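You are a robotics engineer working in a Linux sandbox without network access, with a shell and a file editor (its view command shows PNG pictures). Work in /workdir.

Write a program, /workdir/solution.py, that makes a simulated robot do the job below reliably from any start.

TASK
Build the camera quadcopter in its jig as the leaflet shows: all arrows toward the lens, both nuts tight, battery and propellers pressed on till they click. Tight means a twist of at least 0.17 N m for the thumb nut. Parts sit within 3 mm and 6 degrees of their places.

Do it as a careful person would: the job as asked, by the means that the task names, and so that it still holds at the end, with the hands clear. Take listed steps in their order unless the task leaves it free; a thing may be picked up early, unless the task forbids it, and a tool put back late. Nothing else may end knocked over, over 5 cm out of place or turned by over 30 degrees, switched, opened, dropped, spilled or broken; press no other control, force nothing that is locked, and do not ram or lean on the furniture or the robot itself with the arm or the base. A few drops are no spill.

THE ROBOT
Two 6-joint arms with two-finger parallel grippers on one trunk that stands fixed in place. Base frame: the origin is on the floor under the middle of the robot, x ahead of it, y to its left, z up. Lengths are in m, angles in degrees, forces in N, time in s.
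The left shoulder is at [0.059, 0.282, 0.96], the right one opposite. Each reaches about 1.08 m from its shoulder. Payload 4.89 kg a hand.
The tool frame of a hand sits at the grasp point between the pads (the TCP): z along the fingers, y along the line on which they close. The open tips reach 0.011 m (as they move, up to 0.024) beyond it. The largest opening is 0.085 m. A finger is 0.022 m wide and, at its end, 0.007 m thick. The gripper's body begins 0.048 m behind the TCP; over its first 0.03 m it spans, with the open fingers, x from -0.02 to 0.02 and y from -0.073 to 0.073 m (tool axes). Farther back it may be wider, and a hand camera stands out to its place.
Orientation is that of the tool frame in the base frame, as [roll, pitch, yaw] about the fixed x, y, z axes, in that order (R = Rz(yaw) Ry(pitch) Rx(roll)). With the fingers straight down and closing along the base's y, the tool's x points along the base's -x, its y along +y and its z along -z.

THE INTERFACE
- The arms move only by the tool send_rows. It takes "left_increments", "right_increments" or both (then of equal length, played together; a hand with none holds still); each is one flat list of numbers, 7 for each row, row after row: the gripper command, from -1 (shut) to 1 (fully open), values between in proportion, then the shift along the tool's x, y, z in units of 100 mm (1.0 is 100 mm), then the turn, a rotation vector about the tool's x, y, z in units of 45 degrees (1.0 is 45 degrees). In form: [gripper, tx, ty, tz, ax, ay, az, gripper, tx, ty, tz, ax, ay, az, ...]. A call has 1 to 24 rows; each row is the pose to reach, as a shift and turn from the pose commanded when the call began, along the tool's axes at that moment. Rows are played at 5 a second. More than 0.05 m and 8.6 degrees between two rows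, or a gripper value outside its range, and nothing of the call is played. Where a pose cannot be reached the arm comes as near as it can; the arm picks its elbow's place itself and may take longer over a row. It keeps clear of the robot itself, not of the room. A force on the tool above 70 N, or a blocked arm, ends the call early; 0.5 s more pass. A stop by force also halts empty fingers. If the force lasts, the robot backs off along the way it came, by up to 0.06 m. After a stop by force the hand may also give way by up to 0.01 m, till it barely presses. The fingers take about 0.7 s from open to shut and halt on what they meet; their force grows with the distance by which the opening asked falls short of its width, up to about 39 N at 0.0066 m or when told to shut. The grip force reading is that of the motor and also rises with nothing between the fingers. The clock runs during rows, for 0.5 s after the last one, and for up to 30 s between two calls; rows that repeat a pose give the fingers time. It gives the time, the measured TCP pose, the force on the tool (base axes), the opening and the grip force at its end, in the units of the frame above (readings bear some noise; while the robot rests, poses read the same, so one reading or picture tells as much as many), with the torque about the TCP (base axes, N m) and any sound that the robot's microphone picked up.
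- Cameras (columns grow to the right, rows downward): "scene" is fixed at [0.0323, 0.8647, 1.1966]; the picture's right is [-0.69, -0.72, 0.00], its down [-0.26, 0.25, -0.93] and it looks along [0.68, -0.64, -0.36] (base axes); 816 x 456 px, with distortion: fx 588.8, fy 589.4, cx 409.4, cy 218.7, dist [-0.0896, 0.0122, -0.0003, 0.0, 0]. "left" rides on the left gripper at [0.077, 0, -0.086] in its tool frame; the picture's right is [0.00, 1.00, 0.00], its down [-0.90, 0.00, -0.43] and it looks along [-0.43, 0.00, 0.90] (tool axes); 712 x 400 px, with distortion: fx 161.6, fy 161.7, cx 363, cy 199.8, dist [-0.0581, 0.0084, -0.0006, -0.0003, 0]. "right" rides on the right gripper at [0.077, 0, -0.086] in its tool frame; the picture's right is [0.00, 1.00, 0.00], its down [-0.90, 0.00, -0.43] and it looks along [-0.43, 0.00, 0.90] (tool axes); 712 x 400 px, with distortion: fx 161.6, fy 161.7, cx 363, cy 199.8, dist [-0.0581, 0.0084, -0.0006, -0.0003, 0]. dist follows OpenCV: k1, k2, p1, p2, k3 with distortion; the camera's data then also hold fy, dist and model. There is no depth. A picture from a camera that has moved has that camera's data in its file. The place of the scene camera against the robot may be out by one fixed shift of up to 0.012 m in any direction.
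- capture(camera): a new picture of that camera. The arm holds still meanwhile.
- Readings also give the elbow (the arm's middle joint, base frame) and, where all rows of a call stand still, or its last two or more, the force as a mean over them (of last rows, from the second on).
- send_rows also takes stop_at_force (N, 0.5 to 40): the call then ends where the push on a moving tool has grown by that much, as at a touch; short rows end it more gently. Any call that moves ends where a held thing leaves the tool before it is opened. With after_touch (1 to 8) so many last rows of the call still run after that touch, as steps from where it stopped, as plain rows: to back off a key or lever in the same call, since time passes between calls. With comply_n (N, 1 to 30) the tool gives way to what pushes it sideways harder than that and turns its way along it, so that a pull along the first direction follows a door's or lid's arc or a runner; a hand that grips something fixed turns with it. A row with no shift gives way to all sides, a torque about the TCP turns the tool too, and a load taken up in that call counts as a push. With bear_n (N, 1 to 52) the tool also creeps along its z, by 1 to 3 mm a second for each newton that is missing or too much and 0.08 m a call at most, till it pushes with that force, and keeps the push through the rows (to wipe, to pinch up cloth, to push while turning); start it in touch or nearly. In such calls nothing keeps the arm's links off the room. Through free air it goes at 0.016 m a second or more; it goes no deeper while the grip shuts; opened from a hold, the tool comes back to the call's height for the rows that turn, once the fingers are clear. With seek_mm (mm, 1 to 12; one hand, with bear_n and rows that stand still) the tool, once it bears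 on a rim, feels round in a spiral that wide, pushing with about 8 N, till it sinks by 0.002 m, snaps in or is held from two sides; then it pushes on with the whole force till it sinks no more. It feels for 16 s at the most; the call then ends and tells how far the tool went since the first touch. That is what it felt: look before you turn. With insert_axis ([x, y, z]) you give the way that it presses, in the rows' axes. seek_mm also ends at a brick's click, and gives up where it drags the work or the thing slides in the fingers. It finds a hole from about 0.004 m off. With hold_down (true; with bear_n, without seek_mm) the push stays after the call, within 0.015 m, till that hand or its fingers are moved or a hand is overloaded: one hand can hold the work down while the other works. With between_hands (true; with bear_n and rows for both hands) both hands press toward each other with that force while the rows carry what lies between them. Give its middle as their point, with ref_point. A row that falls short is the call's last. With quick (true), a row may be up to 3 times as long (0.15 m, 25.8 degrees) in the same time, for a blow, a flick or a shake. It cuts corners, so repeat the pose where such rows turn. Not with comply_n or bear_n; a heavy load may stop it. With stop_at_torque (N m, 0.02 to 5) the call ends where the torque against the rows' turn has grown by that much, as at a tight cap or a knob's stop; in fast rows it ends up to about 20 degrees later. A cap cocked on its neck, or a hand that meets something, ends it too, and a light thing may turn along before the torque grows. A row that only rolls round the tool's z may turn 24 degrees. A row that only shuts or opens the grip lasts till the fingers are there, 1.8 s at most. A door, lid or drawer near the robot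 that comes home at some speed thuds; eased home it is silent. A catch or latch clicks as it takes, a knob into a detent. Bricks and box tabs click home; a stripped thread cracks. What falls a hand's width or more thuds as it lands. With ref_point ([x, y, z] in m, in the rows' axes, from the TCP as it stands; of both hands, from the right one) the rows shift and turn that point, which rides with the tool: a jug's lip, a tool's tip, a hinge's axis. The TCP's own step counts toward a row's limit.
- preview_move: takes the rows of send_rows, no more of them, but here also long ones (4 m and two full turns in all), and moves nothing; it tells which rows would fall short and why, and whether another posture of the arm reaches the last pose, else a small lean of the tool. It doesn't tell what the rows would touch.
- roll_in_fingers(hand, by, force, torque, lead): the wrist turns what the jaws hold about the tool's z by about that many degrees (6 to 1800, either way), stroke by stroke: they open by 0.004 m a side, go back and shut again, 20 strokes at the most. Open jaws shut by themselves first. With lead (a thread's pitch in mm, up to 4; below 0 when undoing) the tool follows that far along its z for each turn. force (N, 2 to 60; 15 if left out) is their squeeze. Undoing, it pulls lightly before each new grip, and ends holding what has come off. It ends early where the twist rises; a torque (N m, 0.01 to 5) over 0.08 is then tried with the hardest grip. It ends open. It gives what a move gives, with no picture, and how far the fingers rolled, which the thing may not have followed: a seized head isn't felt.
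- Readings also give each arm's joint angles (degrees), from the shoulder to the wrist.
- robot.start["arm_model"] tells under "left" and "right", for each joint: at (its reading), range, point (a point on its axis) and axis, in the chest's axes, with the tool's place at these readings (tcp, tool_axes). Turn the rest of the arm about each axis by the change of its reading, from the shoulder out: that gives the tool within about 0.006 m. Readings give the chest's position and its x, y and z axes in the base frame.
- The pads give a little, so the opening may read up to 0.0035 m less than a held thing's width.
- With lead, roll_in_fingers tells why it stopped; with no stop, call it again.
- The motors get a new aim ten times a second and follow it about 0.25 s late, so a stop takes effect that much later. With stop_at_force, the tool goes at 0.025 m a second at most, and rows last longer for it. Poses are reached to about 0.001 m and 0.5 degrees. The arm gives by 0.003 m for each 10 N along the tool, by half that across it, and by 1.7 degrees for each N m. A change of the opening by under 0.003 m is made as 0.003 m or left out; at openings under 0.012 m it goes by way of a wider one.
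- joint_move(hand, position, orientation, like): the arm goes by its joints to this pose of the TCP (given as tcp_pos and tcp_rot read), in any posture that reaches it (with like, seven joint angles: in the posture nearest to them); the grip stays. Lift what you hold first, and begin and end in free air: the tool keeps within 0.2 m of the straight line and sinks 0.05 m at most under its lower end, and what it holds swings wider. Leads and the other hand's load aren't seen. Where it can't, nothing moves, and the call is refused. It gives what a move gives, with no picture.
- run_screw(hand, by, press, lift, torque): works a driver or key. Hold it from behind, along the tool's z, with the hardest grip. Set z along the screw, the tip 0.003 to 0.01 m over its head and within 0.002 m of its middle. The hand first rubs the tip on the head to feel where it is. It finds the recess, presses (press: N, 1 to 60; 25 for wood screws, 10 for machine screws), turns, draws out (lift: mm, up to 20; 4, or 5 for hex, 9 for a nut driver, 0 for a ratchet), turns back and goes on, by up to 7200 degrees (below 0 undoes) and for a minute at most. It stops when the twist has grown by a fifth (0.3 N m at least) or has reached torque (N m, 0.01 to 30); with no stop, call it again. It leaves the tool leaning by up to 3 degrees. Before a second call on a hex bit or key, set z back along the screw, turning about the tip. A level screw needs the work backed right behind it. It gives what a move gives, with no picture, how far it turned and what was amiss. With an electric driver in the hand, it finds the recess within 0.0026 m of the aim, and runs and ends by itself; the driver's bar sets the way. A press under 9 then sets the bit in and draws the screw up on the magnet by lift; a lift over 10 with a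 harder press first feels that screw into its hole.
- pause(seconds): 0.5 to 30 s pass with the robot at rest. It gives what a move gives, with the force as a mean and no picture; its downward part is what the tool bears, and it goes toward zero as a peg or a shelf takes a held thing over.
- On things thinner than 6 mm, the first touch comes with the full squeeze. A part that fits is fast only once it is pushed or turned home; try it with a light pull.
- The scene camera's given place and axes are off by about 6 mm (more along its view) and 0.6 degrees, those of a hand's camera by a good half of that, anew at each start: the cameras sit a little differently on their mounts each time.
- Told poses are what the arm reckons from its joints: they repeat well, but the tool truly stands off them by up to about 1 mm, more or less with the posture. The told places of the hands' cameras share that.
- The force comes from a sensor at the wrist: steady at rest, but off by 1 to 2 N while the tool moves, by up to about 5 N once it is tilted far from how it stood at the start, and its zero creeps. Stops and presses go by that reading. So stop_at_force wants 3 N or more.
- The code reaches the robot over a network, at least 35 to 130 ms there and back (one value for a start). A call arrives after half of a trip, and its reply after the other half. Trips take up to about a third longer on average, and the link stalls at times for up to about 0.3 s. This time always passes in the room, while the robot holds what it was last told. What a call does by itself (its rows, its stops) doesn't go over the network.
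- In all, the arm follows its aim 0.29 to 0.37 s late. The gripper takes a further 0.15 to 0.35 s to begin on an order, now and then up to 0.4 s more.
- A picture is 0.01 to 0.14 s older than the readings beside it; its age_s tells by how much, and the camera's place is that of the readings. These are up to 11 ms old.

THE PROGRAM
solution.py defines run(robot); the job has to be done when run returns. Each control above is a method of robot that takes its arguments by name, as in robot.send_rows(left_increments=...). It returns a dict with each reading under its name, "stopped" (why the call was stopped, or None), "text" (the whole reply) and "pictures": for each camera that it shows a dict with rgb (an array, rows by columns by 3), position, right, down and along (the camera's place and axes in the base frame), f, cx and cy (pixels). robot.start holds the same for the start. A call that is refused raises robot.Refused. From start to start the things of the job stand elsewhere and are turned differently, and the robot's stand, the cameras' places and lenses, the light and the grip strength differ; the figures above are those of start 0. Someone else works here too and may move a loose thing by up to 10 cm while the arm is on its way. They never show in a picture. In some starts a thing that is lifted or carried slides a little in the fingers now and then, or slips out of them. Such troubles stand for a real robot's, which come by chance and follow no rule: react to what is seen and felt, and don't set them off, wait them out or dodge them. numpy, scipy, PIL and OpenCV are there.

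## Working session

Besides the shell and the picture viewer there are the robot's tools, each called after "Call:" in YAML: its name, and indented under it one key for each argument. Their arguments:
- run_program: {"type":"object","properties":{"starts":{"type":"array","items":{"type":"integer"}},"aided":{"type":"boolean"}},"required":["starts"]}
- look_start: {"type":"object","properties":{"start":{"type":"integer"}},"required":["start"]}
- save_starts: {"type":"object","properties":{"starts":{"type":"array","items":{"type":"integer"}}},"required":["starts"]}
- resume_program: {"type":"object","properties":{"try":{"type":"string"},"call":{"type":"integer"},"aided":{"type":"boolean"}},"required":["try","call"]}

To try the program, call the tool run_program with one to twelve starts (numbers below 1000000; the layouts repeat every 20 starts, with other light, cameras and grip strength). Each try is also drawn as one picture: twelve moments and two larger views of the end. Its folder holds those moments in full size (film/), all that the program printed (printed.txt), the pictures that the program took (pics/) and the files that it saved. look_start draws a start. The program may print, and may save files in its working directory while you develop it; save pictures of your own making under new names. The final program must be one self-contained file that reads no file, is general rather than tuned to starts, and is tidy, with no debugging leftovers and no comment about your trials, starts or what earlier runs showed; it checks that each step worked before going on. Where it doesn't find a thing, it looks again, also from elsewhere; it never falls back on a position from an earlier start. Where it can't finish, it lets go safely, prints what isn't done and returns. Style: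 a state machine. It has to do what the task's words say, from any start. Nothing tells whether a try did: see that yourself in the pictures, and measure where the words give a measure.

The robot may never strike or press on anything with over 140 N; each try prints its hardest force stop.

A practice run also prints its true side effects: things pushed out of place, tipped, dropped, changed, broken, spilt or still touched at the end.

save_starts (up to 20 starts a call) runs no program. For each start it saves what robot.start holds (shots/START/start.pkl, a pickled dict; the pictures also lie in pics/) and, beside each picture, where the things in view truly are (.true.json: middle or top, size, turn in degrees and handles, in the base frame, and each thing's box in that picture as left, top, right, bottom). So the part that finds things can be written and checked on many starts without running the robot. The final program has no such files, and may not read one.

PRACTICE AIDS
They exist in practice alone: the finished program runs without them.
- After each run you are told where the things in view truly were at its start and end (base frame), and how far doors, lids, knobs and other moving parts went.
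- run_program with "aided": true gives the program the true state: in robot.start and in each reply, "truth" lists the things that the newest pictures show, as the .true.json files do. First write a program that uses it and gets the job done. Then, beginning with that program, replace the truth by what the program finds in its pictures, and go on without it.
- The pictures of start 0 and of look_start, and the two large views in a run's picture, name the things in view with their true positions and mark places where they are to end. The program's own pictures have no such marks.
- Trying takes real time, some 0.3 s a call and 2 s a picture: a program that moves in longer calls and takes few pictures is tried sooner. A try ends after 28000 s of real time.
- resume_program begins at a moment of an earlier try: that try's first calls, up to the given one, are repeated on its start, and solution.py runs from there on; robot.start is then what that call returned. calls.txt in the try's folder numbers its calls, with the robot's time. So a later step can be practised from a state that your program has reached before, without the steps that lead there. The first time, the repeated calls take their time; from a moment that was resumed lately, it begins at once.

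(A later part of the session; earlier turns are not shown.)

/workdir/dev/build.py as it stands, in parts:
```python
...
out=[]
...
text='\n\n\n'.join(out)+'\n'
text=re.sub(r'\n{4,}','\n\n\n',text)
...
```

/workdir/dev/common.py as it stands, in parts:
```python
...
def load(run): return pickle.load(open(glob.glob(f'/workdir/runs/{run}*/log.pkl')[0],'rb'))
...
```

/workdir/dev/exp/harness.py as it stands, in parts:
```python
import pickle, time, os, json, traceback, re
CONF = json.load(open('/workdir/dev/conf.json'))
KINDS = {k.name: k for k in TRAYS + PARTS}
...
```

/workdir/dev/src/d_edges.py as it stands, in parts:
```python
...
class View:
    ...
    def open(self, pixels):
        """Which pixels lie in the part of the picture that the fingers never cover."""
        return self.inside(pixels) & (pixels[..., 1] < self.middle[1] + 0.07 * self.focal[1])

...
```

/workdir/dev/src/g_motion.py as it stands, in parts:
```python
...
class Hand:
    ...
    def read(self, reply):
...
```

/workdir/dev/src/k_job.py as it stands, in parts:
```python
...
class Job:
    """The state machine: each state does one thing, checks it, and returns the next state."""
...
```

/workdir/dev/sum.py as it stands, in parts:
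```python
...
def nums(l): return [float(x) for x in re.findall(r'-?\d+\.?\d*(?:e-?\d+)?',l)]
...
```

```bash
cd /workdir && cat dev/build.py dev/sum.py dev/conf.json; ls runs | tail -5; df -h /workdir | tail -1
```

```text
"""build.py [--final] [extra.py ...]: join dev/src into solution.py (DEV lines are kept unless --final, DEV imports never)"""
import sys,glob,re,os
final='--final' in sys.argv
extra=[a for a in sys.argv[1:] if not a.startswith('--')]
upto=[a[7:] for a in sys.argv if a.startswith('--upto=')]
files=sorted(glob.glob('/workdir/dev/src/*.py'))
if upto: files=[f for f in files if os.path.basename(f)[0]<=upto[0]]
out=[]
for f in files+extra:
    lines=[l for l in open(f).read().split('\n') if not (l.endswith('# DEV') and (final or re.match(r'from [a-z]_\w+ import',l)))]
    out.append('\n'.join(lines).strip('\n'))
text='\n\n\n'.join(out)+'\n'
text=re.sub(r'\n{4,}','\n\n\n',text)
compile(text,'solution.py','exec')
open('/workdir/solution.py','w').write(text)
print(len(text.split('\n')),'lines')
"""sum.py RUN...: the unusual lines of each log"""
import sys,glob,re,numpy as np
def nums(l): return [float(x) for x in re.findall(r'-?\d+\.?\d*(?:e-?\d+)?',l)]
for pat in [a for a in sys.argv[1:] if a[0]!='-']:
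  for d in sorted(glob.glob(f'/workdir/runs/{pat}*')):
    try: L=open(d+'/log.txt').read().split('\n')
    except Exception: print(d,'no log'); continue
    out=[]; part=''; call=0; t=0
    for i,l in enumerate(L):
        w=l.split(' ')[0]
        if w=='==': t,call=nums(l)[0],int(nums(l)[1]); st=l.split()[1]
        if w=='choose': part=' '.join(l.split()[1:3])[:9]
        tag=f'{call}:{part}:'
        if w=='==' and st=='take' and 'relay' in L[i-1]: out.append(tag+'relay')
        if w=='SETBACK' or 'Traceback' in l or 'Error' in l: out.append(tag+'!!'+l[8:].replace('the ','').replace('did not get where it was sent','NOTTHERE')[:70] if w=='SETBACK' else l)
        if w=='==' and st in('search','press'): out.append(tag+st.upper())
        if w=='found':
            n=len(re.findall(r'\(',l)); q=min(nums(l) or [0])
            if n!=18 or q<.45: out.append(f'found {n} minq {q}')
        if w=='sought': out.append(tag+'seek%+.0f>%+.0f(%.1f)'%(nums([x for x in L[:i] if x.startswith('felt')][-1])[2],nums(l)[2],np.hypot(*nums(l)[:2])))
        if w=='first': out.append(tag+'first%+.1f>%+.1f'%(nums(l)[2],nums(next(x for x in L[i:] if x.startswith(('felt','SETB'))))[2]))
        if w=='==' and st=='regrip': out.append(tag+'REGRIP')
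        if w=='remeasure':
            q=max(nums(l.split('[')[1])); o=nums(l.split('[')[2])
            if q<.5 or np.linalg.norm(o[:3])>5: out.append(tag+f'remeas {l.split()[1]} q{q} d{np.linalg.norm(o[:3]):.0f}')
        if w=='slide' and nums(l.split('px')[1])[0]>.7: out.append(tag+'slide'+l[5:].split('px')[0]+'px%.1f'%nums(l.split('px')[1])[0])
        if w=='verify':
            o=nums(l)
            if np.hypot(*o[:2])>1.8 or abs(o[2])>2 or np.abs(o[3:6]).max()>4 or o[6]<.33: out.append(tag+'verify'+str(np.round(o,1).tolist()))
        if w=='hold' and nums(l)[-1]<.35: out.append(tag+'holdq%.2f'%nums(l)[-1])
        if 'thud' in l or 'crack' in l: out.append(tag+'THUD')
    print(d.split('/')[-1],f't={t:.0f} calls={call}',' | '.join(out))
{"stop":99,"resume":"/workdir/runs/009_start68/ck359.pkl"}
013_start64
014_start65
014_start69
014_start70
014_start74
/dev/vda        252G  4.6G   77G   6% /
```

```bash
cd /workdir && python - <<'E'
s=open('dev/exp/harness.py').read()
s=s.replace("CONF = json.load(open('/workdir/dev/conf.json'))","CONF = {}  # CONF")
open('dev/exp/harness.py','w').write(s)
s=open('dev/build.py').read()
s=s.replace("compile(text,","text=text.replace('CONF = {}  # CONF','CONF = '+open('/workdir/dev/conf.json').read().strip())\ncompile(text,")
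open('dev/build.py','w').write(s)
s=open('dev/sum.py').read()
s=s.replace("        if w=='==' and st in('search','press')","        if w=='examined': out.append(tag+l[:60])\n        if w=='choose' and max(nums(l.split('tilts')[1])[:2])>12: out.append(tag+'tilts'+l.split('tilts')[1])\n        if w=='==' and st in('search','press')")
open('dev/sum.py','w').write(s)
E
cat >> dev/src/k_job.py <<'E'


def run(robot):
    job = Job(robot)
    job.run(job.survey)
E
echo '{"stop":99}' > dev/conf.json; python dev/build.py dev/exp/harness.py
```

```text
2466 lines
```

Call:
run_program:
  starts: [86,87,91,95]

```text
start 86: the program ran to its end; ended at 1367 s after 620 calls; force stops 0; side effects: none; picture: runs/015_start86/film.png
truly, at the start (base frame, m): motor arm middle [0.857, 0.037, 0.762], turned 82.0 degrees; motor arm middle [0.67, 0.248, 0.762], turned -13.0 degrees; motor arm middle [0.648, 0.114, 0.762], turned -169.0 degrees; motor arm middle [0.799, 0.451, 0.762], turned 163.0 degrees; clamp plate middle [0.759, -0.344, 0.752], turned -90.0 degrees; speed controller middle [0.653, -0.471, 0.744], turned 136.0 degrees; flight controller middle [0.54, -0.147, 0.744], turned -64.0 degrees; flight camera middle [0.607, -0.032, 0.751], turned 41.0 degrees; spacer sleeve middle [0.504, -0.36, 0.753], turned -78.0 degrees; spacer sleeve middle [0.763, -0.177, 0.757], turned -117.0 degrees; top deck middle [0.76, -0.259, 0.758], turned -84.0 degrees; green propeller middle [0.684, 0.407, 0.746], turned -97.0 degrees; orange propeller middle [0.57, 0.44, 0.746], turned -13.0 degrees; green propeller middle [0.905, 0.287, 0.746], turned -144.0 degrees; orange propeller middle [0.716, 0.186, 0.748], turned 167.0 degrees; thumb nut middle [0.67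, -0.495, 0.751], turned 13.0 degrees
truly, at the end (base frame, m): motor arm middle [0.682, 0.049, 0.78], turned 134.0 degrees; motor arm middle [0.778, -0.05, 0.78], turned -47.0 degrees; motor arm middle [0.779, 0.049, 0.78], turned 45.0 degrees; motor arm middle [0.681, -0.049, 0.78], turned -137.0 degrees; clamp plate middle [0.719, 0.0, 0.78], turned -90.0 degrees; speed controller middle [0.731, 0.0, 0.776], turned -90.0 degrees; flight controller middle [0.731, 0.0, 0.785], turned -90.0 degrees; flight camera middle [0.66, -0.001, 0.783], turned -90.0 degrees; top deck middle [0.722, 0.0, 0.803], turned -90.0 degrees; green propeller middle [0.806, -0.08, 0.794], turned 135.0 degrees; orange propeller middle [0.651, -0.076, 0.794], turned 41.0 degrees; green propeller middle [0.653, 0.078, 0.794], turned 136.0 degrees; orange propeller middle [0.808, 0.077, 0.794], turned -137.0 degrees; thumb nut middle [0.686, 0.0, 0.807], turned -58.0 degrees; yellow battery middle [0.731, 0.0, 0.812], turned -90.0 degrees
Setback in survey: the left hand did not get where it was sent (held back)
Setback in examine: the right hand did not get where it was sent (held back)
Setback in inspect: the right hand did not get where it was sent (held back)
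Setback in inspect: the right hand did not get where it was sent (held back)
Setback in inspect: the left hand did not get where it was sent (held back)
Setback in inspect: the right hand did not get where it was sent (held back)
The quadcopter is built.
real 1778 cpu 55 seated 18

start 87: the program ran to its end; ended at 1701 s after 835 calls; force stops 0; side effects: none; picture: runs/015_start87/film.png
truly, at the start (base frame, m): motor arm middle [0.708, 0.069, 0.762], turned -81.0 degrees; motor arm middle [0.739, 0.236, 0.762], turned 4.0 degrees; motor arm middle [0.744, 0.345, 0.762], turned -12.0 degrees; motor arm middle [0.7, 0.457, 0.762], turned -170.0 degrees; clamp plate middle [0.853, -0.405, 0.758], turned -125.0 degrees; speed controller middle [0.794, -0.396, 0.744], turned 90.0 degrees; flight controller middle [0.984, -0.36, 0.744], turned -72.0 degrees; flight camera middle [0.695, -0.141, 0.751], turned 8.0 degrees; spacer sleeve middle [0.644, -0.263, 0.761], turned 86.0 degrees; spacer sleeve middle [0.804, -0.068, 0.759], turned -117.0 degrees; top deck middle [0.851, -0.25, 0.758], turned -103.0 degrees; green propeller middle [1.002, 0.378, 0.746], turned 48.0 degrees; orange propeller middle [0.774, 0.162, 0.746], turned 4.0 degrees; green propeller middle [0.843, 0.165, 0.747], turned -92.0 degrees; orange propeller middle [0.956, 0.12, 0.746], turned 69.0 degrees; thumb nut middle [0.665, -0.029, 0.747], turned -15.0 degrees
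truly, at the end (base frame, m): motor arm middle [0.879, -0.05, 0.78], turned -46.0 degrees; motor arm middle [0.878, 0.049, 0.78], turned 47.0 degrees; motor arm middle [0.782, 0.049, 0.78], turned 135.0 degrees; motor arm middle [0.782, -0.05, 0.78], turned -133.0 degrees; clamp plate middle [0.818, 0.0, 0.78], turned -90.0 degrees; flight camera middle [0.76, 0.0, 0.783], turned -90.0 degrees; top deck middle [0.822, 0.0, 0.803], turned -90.0 degrees; green propeller middle [0.907, -0.079, 0.794], turned -44.0 degrees; orange propeller middle [0.754, -0.079, 0.794], turned 44.0 degrees; green propeller middle [0.753, 0.078, 0.794], turned -43.0 degrees; orange propeller middle [0.906, 0.079, 0.794], turned -136.0 degrees; thumb nut middle [0.786, 0.0, 0.808], turned 152.0 degrees; yellow battery middle [0.83, 0.0, 0.811], turned 90.0 degrees
Setback in survey: the right hand did not get where it was sent (held back)
Setback in survey: the left hand did not get where it was sent (held back)
Setback in survey: the right hand did not get where it was sent (held back)
Setback in inspect: the right hand did not get where it was sent (held back)
Setback in inspect: the right hand did not get where it was sent (held back)
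Setback in inspect: the right hand did not get where it was sent (held back)
Setback in set_down: the right hand did not get where it was sent (held back)
Setback in aim: the right hand did not get where it was sent (held back)
The left hand stays where it is: the left hand did not get where it was sent (held back)
The quadcopter is built.
real 2096 cpu 69 seated 18

start 91: the program ran to its end; ended at 1583 s after 784 calls; force stops 0; side effects: none; picture: runs/015_start91/film.png
truly, at the start (base frame, m): motor arm middle [0.675, 0.07, 0.762], turned -106.0 degrees; motor arm middle [0.686, 0.175, 0.762], turned -1.0 degrees; motor arm middle [0.664, 0.389, 0.762], turned -154.0 degrees; motor arm middle [0.952, 0.424, 0.762], turned -115.0 degrees; clamp plate middle [0.836, -0.498, 0.752], turned -98.0 degrees; speed controller middle [0.614, -0.418, 0.744], turned -82.0 degrees; flight controller middle [0.803, -0.372, 0.744], turned -2.0 degrees; flight camera middle [0.93, -0.372, 0.751], turned 62.0 degrees; spacer sleeve middle [0.718, -0.502, 0.753], turned -55.0 degrees; spacer sleeve middle [0.765, -0.158, 0.75], turned -47.0 degrees; top deck middle [0.819, -0.299, 0.758], turned -90.0 degrees; green propeller middle [0.81, 0.243, 0.754], turned -49.0 degrees; orange propeller middle [0.663, 0.289, 0.746], turned -32.0 degrees; green propeller middle [0.921, -0.052, 0.746], turned 91.0 degrees; orange propeller middle [0.8, 0.06, 0.748], turned 129.0 degrees; thumb nut middle [0.616, -0.349, 0.755], turned 118.0 degrees
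truly, at the end (base frame, m): motor arm middle [0.732, -0.001, 0.78], turned 135.0 degrees; motor arm middle [0.83, -0.098, 0.78], turned -43.0 degrees; motor arm middle [0.732, -0.1, 0.78], turned -134.0 degrees; motor arm middle [0.829, -0.001, 0.78], turned 45.0 degrees; clamp plate middle [0.769, -0.05, 0.78], turned -90.0 degrees; speed controller middle [0.78, -0.05, 0.776], turned -90.0 degrees; flight controller middle [0.781, -0.05, 0.785], turned -90.0 degrees; flight camera middle [0.71, -0.05, 0.783], turned -89.0 degrees; spacer sleeve middle [0.824, -0.05, 0.785], turned -37.0 degrees; top deck middle [0.772, -0.05, 0.803], turned -90.0 degrees; green propeller middle [0.703, 0.028, 0.794], turned -43.0 degrees; orange propeller middle [0.858, 0.027, 0.794], turned 43.0 degrees; green propeller middle [0.86, -0.125, 0.794], turned -41.0 degrees; orange propeller middle [0.704, -0.129, 0.794], turned 44.0 degrees; thumb nut middle [0.736, -0.05, 0.807], turned 14.0 degrees; thumb nut middle [0.824, -0.05, 0.808], turned 80.0 degrees
Setback in survey: the left hand did not get where it was sent (held back)
Setback in survey: the left hand did not get where it was sent (held back)
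Setback in survey: the right hand did not get where it was sent (held back)
Setback in inspect: the left hand did not get where it was sent (held back)
Setback in inspect: the right hand did not get where it was sent (held back)
Setback in aim: the right hand did not get where it was sent (held back)
Setback in inspect: the right hand did not get where it was sent (held back)
The quadcopter is built.
real 1985 cpu 79 seated 18

start 95: the program ran to its end; ended at 1390 s after 642 calls; force stops 0; side effects: none; picture: runs/015_start95/film.png
truly, at the start (base frame, m): motor arm middle [0.499, 0.227, 0.762], turned 20.0 degrees; motor arm middle [0.695, 0.491, 0.762], turned 16.0 degrees; motor arm middle [0.541, 0.301, 0.762], turned -9.0 degrees; motor arm middle [0.51, 0.418, 0.762], turned -25.0 degrees; clamp plate middle [0.714, -0.31, 0.76], turned -100.0 degrees; speed controller middle [0.743, -0.295, 0.744], turned -94.0 degrees; flight controller middle [0.529, -0.353, 0.744], turned -17.0 degrees; flight camera middle [0.585, -0.07, 0.751], turned -148.0 degrees; spacer sleeve middle [0.586, -0.409, 0.753], turned 95.0 degrees; spacer sleeve middle [0.759, -0.408, 0.753], turned 29.0 degrees; top deck middle [0.704, -0.201, 0.758], turned -98.0 degrees; green propeller middle [0.701, 0.183, 0.754], turned 134.0 degrees; orange propeller middle [0.847, 0.38, 0.746], turned 106.0 degrees; green propeller middle [0.693, 0.355, 0.755], turned -26.0 degrees; orange propeller middle [0.568, 0.166, 0.747], turned 7.0 degrees; thumb nut middle [0.648, -0.026, 0.753], turned -130.0 degrees
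truly, at the end (base frame, m): motor arm middle [0.679, 0.099, 0.78], turned 45.0 degrees; motor arm middle [0.581, 0.002, 0.78], turned -135.0 degrees; motor arm middle [0.679, 0.002, 0.78], turned -44.0 degrees; motor arm middle [0.581, 0.1, 0.78], turned 135.0 degrees; clamp plate middle [0.618, 0.051, 0.78], turned -90.0 degrees; speed controller middle [0.63, 0.051, 0.776], turned -90.0 degrees; flight controller middle [0.63, 0.051, 0.785], turned -90.0 degrees; flight camera middle [0.559, 0.051, 0.783], turned -89.0 degrees; spacer sleeve middle [0.674, 0.051, 0.785], turned 128.0 degrees; spacer sleeve middle [0.586, 0.051, 0.785], turned 37.0 degrees; top deck middle [0.621, 0.051, 0.803], turned -90.0 degrees; green propeller middle [0.553, 0.129, 0.794], turned 137.0 degrees; orange propeller middle [0.708, 0.128, 0.794], turned -137.0 degrees; green propeller middle [0.708, -0.026, 0.794], turned -42.0 degrees; orange propeller middle [0.552, -0.027, 0.794], turned 43.0 degrees; thumb nut middle [0.586, 0.05, 0.807], turned 128.0 degrees
Setback in survey: the left hand did not get where it was sent (held back)
Setback in inspect: the right hand did not get where it was sent (held back)
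Setback in inspect: the left hand did not get where it was sent (held back)
The quadcopter is built.
real 1792 cpu 61 seated 18
```

```bash
cd /workdir; python dev/sum.py 015; grep -B3 -A1 SETBACK runs/015_start87/log.txt | cut -c1-260 | head -50; head -3 runs/015_start87/calls.txt | cut -c1-300
```

```text
015_start86 t=1364 calls=618 0::!!left hand NOTTHERE (held back) | found 18 minq 0.43 | 116::!!right hand NOTTHERE (held back) | 119:motor arm:!!right hand NOTTHERE (held back) | 167:motor arm:remeas motor q0.47 d6 | 188:motor arm:verify[0.6, -0.2, -0.6, -0.7, 0.8, -0.0, 0.3] | 192:motor arm:tilts [32.  0. 17. 15.] | 192:motor arm:remeas motor q0.44 d2 | 198:motor arm:tilts [24.  0. 24.  0.] | 198:motor arm:holdq0.34 | 207:motor arm:seek+7>+0(1.8) | 240:thumb nut:tilts [44.  0. 29. 15.] | 247:thumb nut:tilts [45.  0. 30. 15.] | 247:thumb nut:relay | 257:thumb nut:examined thumb nut [560.12  39.74 746.16] 0.0 0.78 5 | 267:speed con:!!right hand NOTTHERE (held back) | 324:thumb nut:relay | 334:flight co:!!left hand NOTTHERE (held back) | 395:spacer sl:seek+29>+0(1.1) | 426:thumb nut:!!right hand NOTTHERE (held back) | 477:thumb nut:first+9.7>+5.6 | 506:battery f:slide [ 0.33  0.05  3.18  0.01 -0.39  0.07] px2.6 | 520:battery f:PRESS
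015_start87 t=1697 calls=832 0::!!right hand NOTTHERE (held back) | 78::!!left hand NOTTHERE (held back) | 121::!!right hand NOTTHERE (held back) | 252::examined green propeller [843.08 166.18 747.08] 95.12 0.74 5 | 262:spacer sl:!!right hand NOTTHERE (held back) | 272:spacer sl:relay | 358:motor arm:slide [-0.43 -0.05  0.51  0.    1.15  0.05] px1.0 | 387:clamp pla:seek+3>+1(0.7) | 463:spacer sl:!!right hand NOTTHERE (held back) | 507:spacer sl:seek+31>+2(0.8) | 507:spacer sl:first+1.6>+1.6 | 507:spacer sl:seek+2>+2(1.8) | 507:spacer sl:first+1.6>+1.6 | 520:spacer sl:seek+4>+2(2.2) | 520:spacer sl:first+1.6>+1.6 | 520:spacer sl:seek+2>+1(0.9) | 529:spacer sl:verify[-0.3, 0.4, 2.2, -0.2, 0.2, -0.4, 0.5] | 546:top deck:first+4.3>+1.0 | 555:thumb nut:!!right hand NOTTHERE (held back) | 600:thumb nut:relay | 605:thumb nut:!!right hand NOTTHERE (held back) | 649:battery f:remeas battery q0.48 d0 | 660:battery f:!!right hand NOTTHERE (held back) | 669:battery f:remeas battery q0.48 d1 | 747:orange pr:relay | 781:green pro:tilts [95. 40.  6. 50.] | 787:green pro:tilts [97. 40.  8. 50.] | 787:green pro:relay | 792:green pro:slide [-0.1  -0.12  1.14 -0.18 -0.26  0.52] px0.9 | 797:green pro:examined green propeller [666.1  141.04 745.35] 0.0 0.7 5 | 829:green pro:PRESS
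015_start91 t=1579 calls=782 0::!!left hand NOTTHERE (held back) | 75::!!left hand NOTTHERE (held back) | 118::!!right hand NOTTHERE (held back) | 252::examined spacer sleeve [ 764.66 -156.09  749.29] 73.37 0.56  | 315:orange pr:relay | 351:motor arm:!!left hand NOTTHERE (held back) | 420:flight ca:!!right hand NOTTHERE (held back) | 440:flight ca:seek+6>-2(2.2) | 446:flight ca:verify[-2.3, 1.8, -4.2, 0.5, -5.6, -0.4, 0.5] | 481:spacer sl:!!right hand NOTTHERE (held back) | 503:spacer sl:seek+40>-0(1.3) | 513:spacer sl:tilts [73. 15. 30. 30.] | 519:spacer sl:tilts [76. 15. 32. 30.] | 519:spacer sl:relay | 529:spacer sl:examined spacer sleeve [ 628.01 -167.44  752.51] 0.0 0.7 5 | 552:spacer sl:seek+4>+3(0.3) | 552:spacer sl:seek+3>-0(1.1) | 632:thumb nut:first+9.7>+5.0 | 657:battery f:holdq0.30 | 678:battery f:PRESS | 703:orange pr:PRESS | 730:orange pr:!!right hand NOTTHERE (held back)
015_start95 t=1387 calls=641 0::!!left hand NOTTHERE (held back) | 125::examined orange propeller [567.96 166.46 746.51] 95.22 0.74  | 135:thumb nut:!!right hand NOTTHERE (held back) | 148:thumb nut:relay | 226:orange pr:tilts [95. 40.  6. 50.] | 232:orange pr:tilts [96. 40.  7. 50.] | 232:orange pr:relay | 243:orange pr:examined orange propeller [537.57 225.48 746.02] 0.0 0.73 5 | 277:clamp pla:!!left hand NOTTHERE (held back) | 392:spacer sl:verify[-0.3, 0.2, 2.1, -0.9, 0.4, -0.1, 0.6] | 396:spacer sl:remeas spacer q0.74 d6 | 433:top deck:first+3.5>+1.1 | 587:green pro:relay
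   > 74 send_rows {'stop_at_force': 3} stopped in row 10 (right hand): F
touch right [-0.25 -0.    0.93] [0.  0.4 0.9] 21.5
felt right [8.2977e+02 5.8000e-01 7.3972e+02] [-2.93  1.93 -1.5  -0.09  0.08 -0.24] 0.63
SETBACK the right hand did not get where it was sent (held back)
== recover t=123 call=78 cpu=12
--
   > 117 send_rows {'stop_at_force': 3} stopped in row 11 (left hand): F
touch left [-0.15  0.5  -0.62] [-0.4  0.   1. ] 22.4
felt left [830.1    0.89 738.56] [-2.44 -1.98  5.66  0.01 -0.12 -0.13] 0.62
SETBACK the left hand did not get where it was sent (held back)
== recover t=186 call=121 cpu=14
--
   > 161 send_rows {'stop_at_force': 3} stopped in row 13 (left hand): F
touch left [-0.71 -0.   -0.34] [ 0.9 -0.5  0.4] 22.1
felt left [830.13   0.9  738.85] [-2.55 -1.56  5.49  0.05 -0.13 -0.09] 0.61
SETBACK the right hand did not get where it was sent (held back)
== recover t=256 call=167 cpu=16
--
CHECKPOINT 262 seated 0
choose spacer sleeve relay right 4.16 0 [ 0.8  -0.07  0.76] [0.66 0.18 0.77] tilts [0. 0. 0. 0.]
== inspect t=399 call=262 cpu=33
SETBACK the right hand did not get where it was sent (held back)
== recover t=414 call=266 cpu=33
--
CHECKPOINT 463 seated 8
choose spacer sleeve fit left 3.33 0 [0.66 0.18 0.75] [0.87 0.   0.81] tilts [0. 0. 0. 0.]
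== inspect t=724 call=463 cpu=44
SETBACK the right hand did not get where it was sent (held back)
== recover t=730 call=466 cpu=44
--
CHECKPOINT 555 seated 11
choose thumb nut fit left 3.28 3 [ 0.67 -0.03  0.75] [ 0.88 -0.    0.83] tilts [0. 0. 3. 3.]
== inspect t=883 call=555 cpu=48
SETBACK the right hand did not get where it was sent (held back)
== recover t=888 call=558 cpu=48
--
shut 24.8 24.6 [-0.8 -1.6 -1.3] 38.8
hold [-0.37  0.1  -0.11 -0.   -0.    0.  ] sight [-1.18 -0.06  0.16 -0.    0.32  0.01] 0.76
== set_down t=1160 call=605 cpu=51
SETBACK the right hand did not get where it was sent (held back)
== recover t=1165 call=608 cpu=51
--
shut 30.0 29.6 [-0.9 -1.3 -1. ] 39.3
hold [-0.02 -0.14 -0.01 -0.    0.   -0.02] sight [ 0.29 -0.2  -1.38 -0.01  0.35 -0.06] 0.72
== aim t=1426 call=660 cpu=53
SETBACK the right hand did not get where it was sent (held back)
== recover t=1432 call=663 cpu=53
1 1.3 s send_rows
2 1.5 s capture
3 3.0 s send_rows
```

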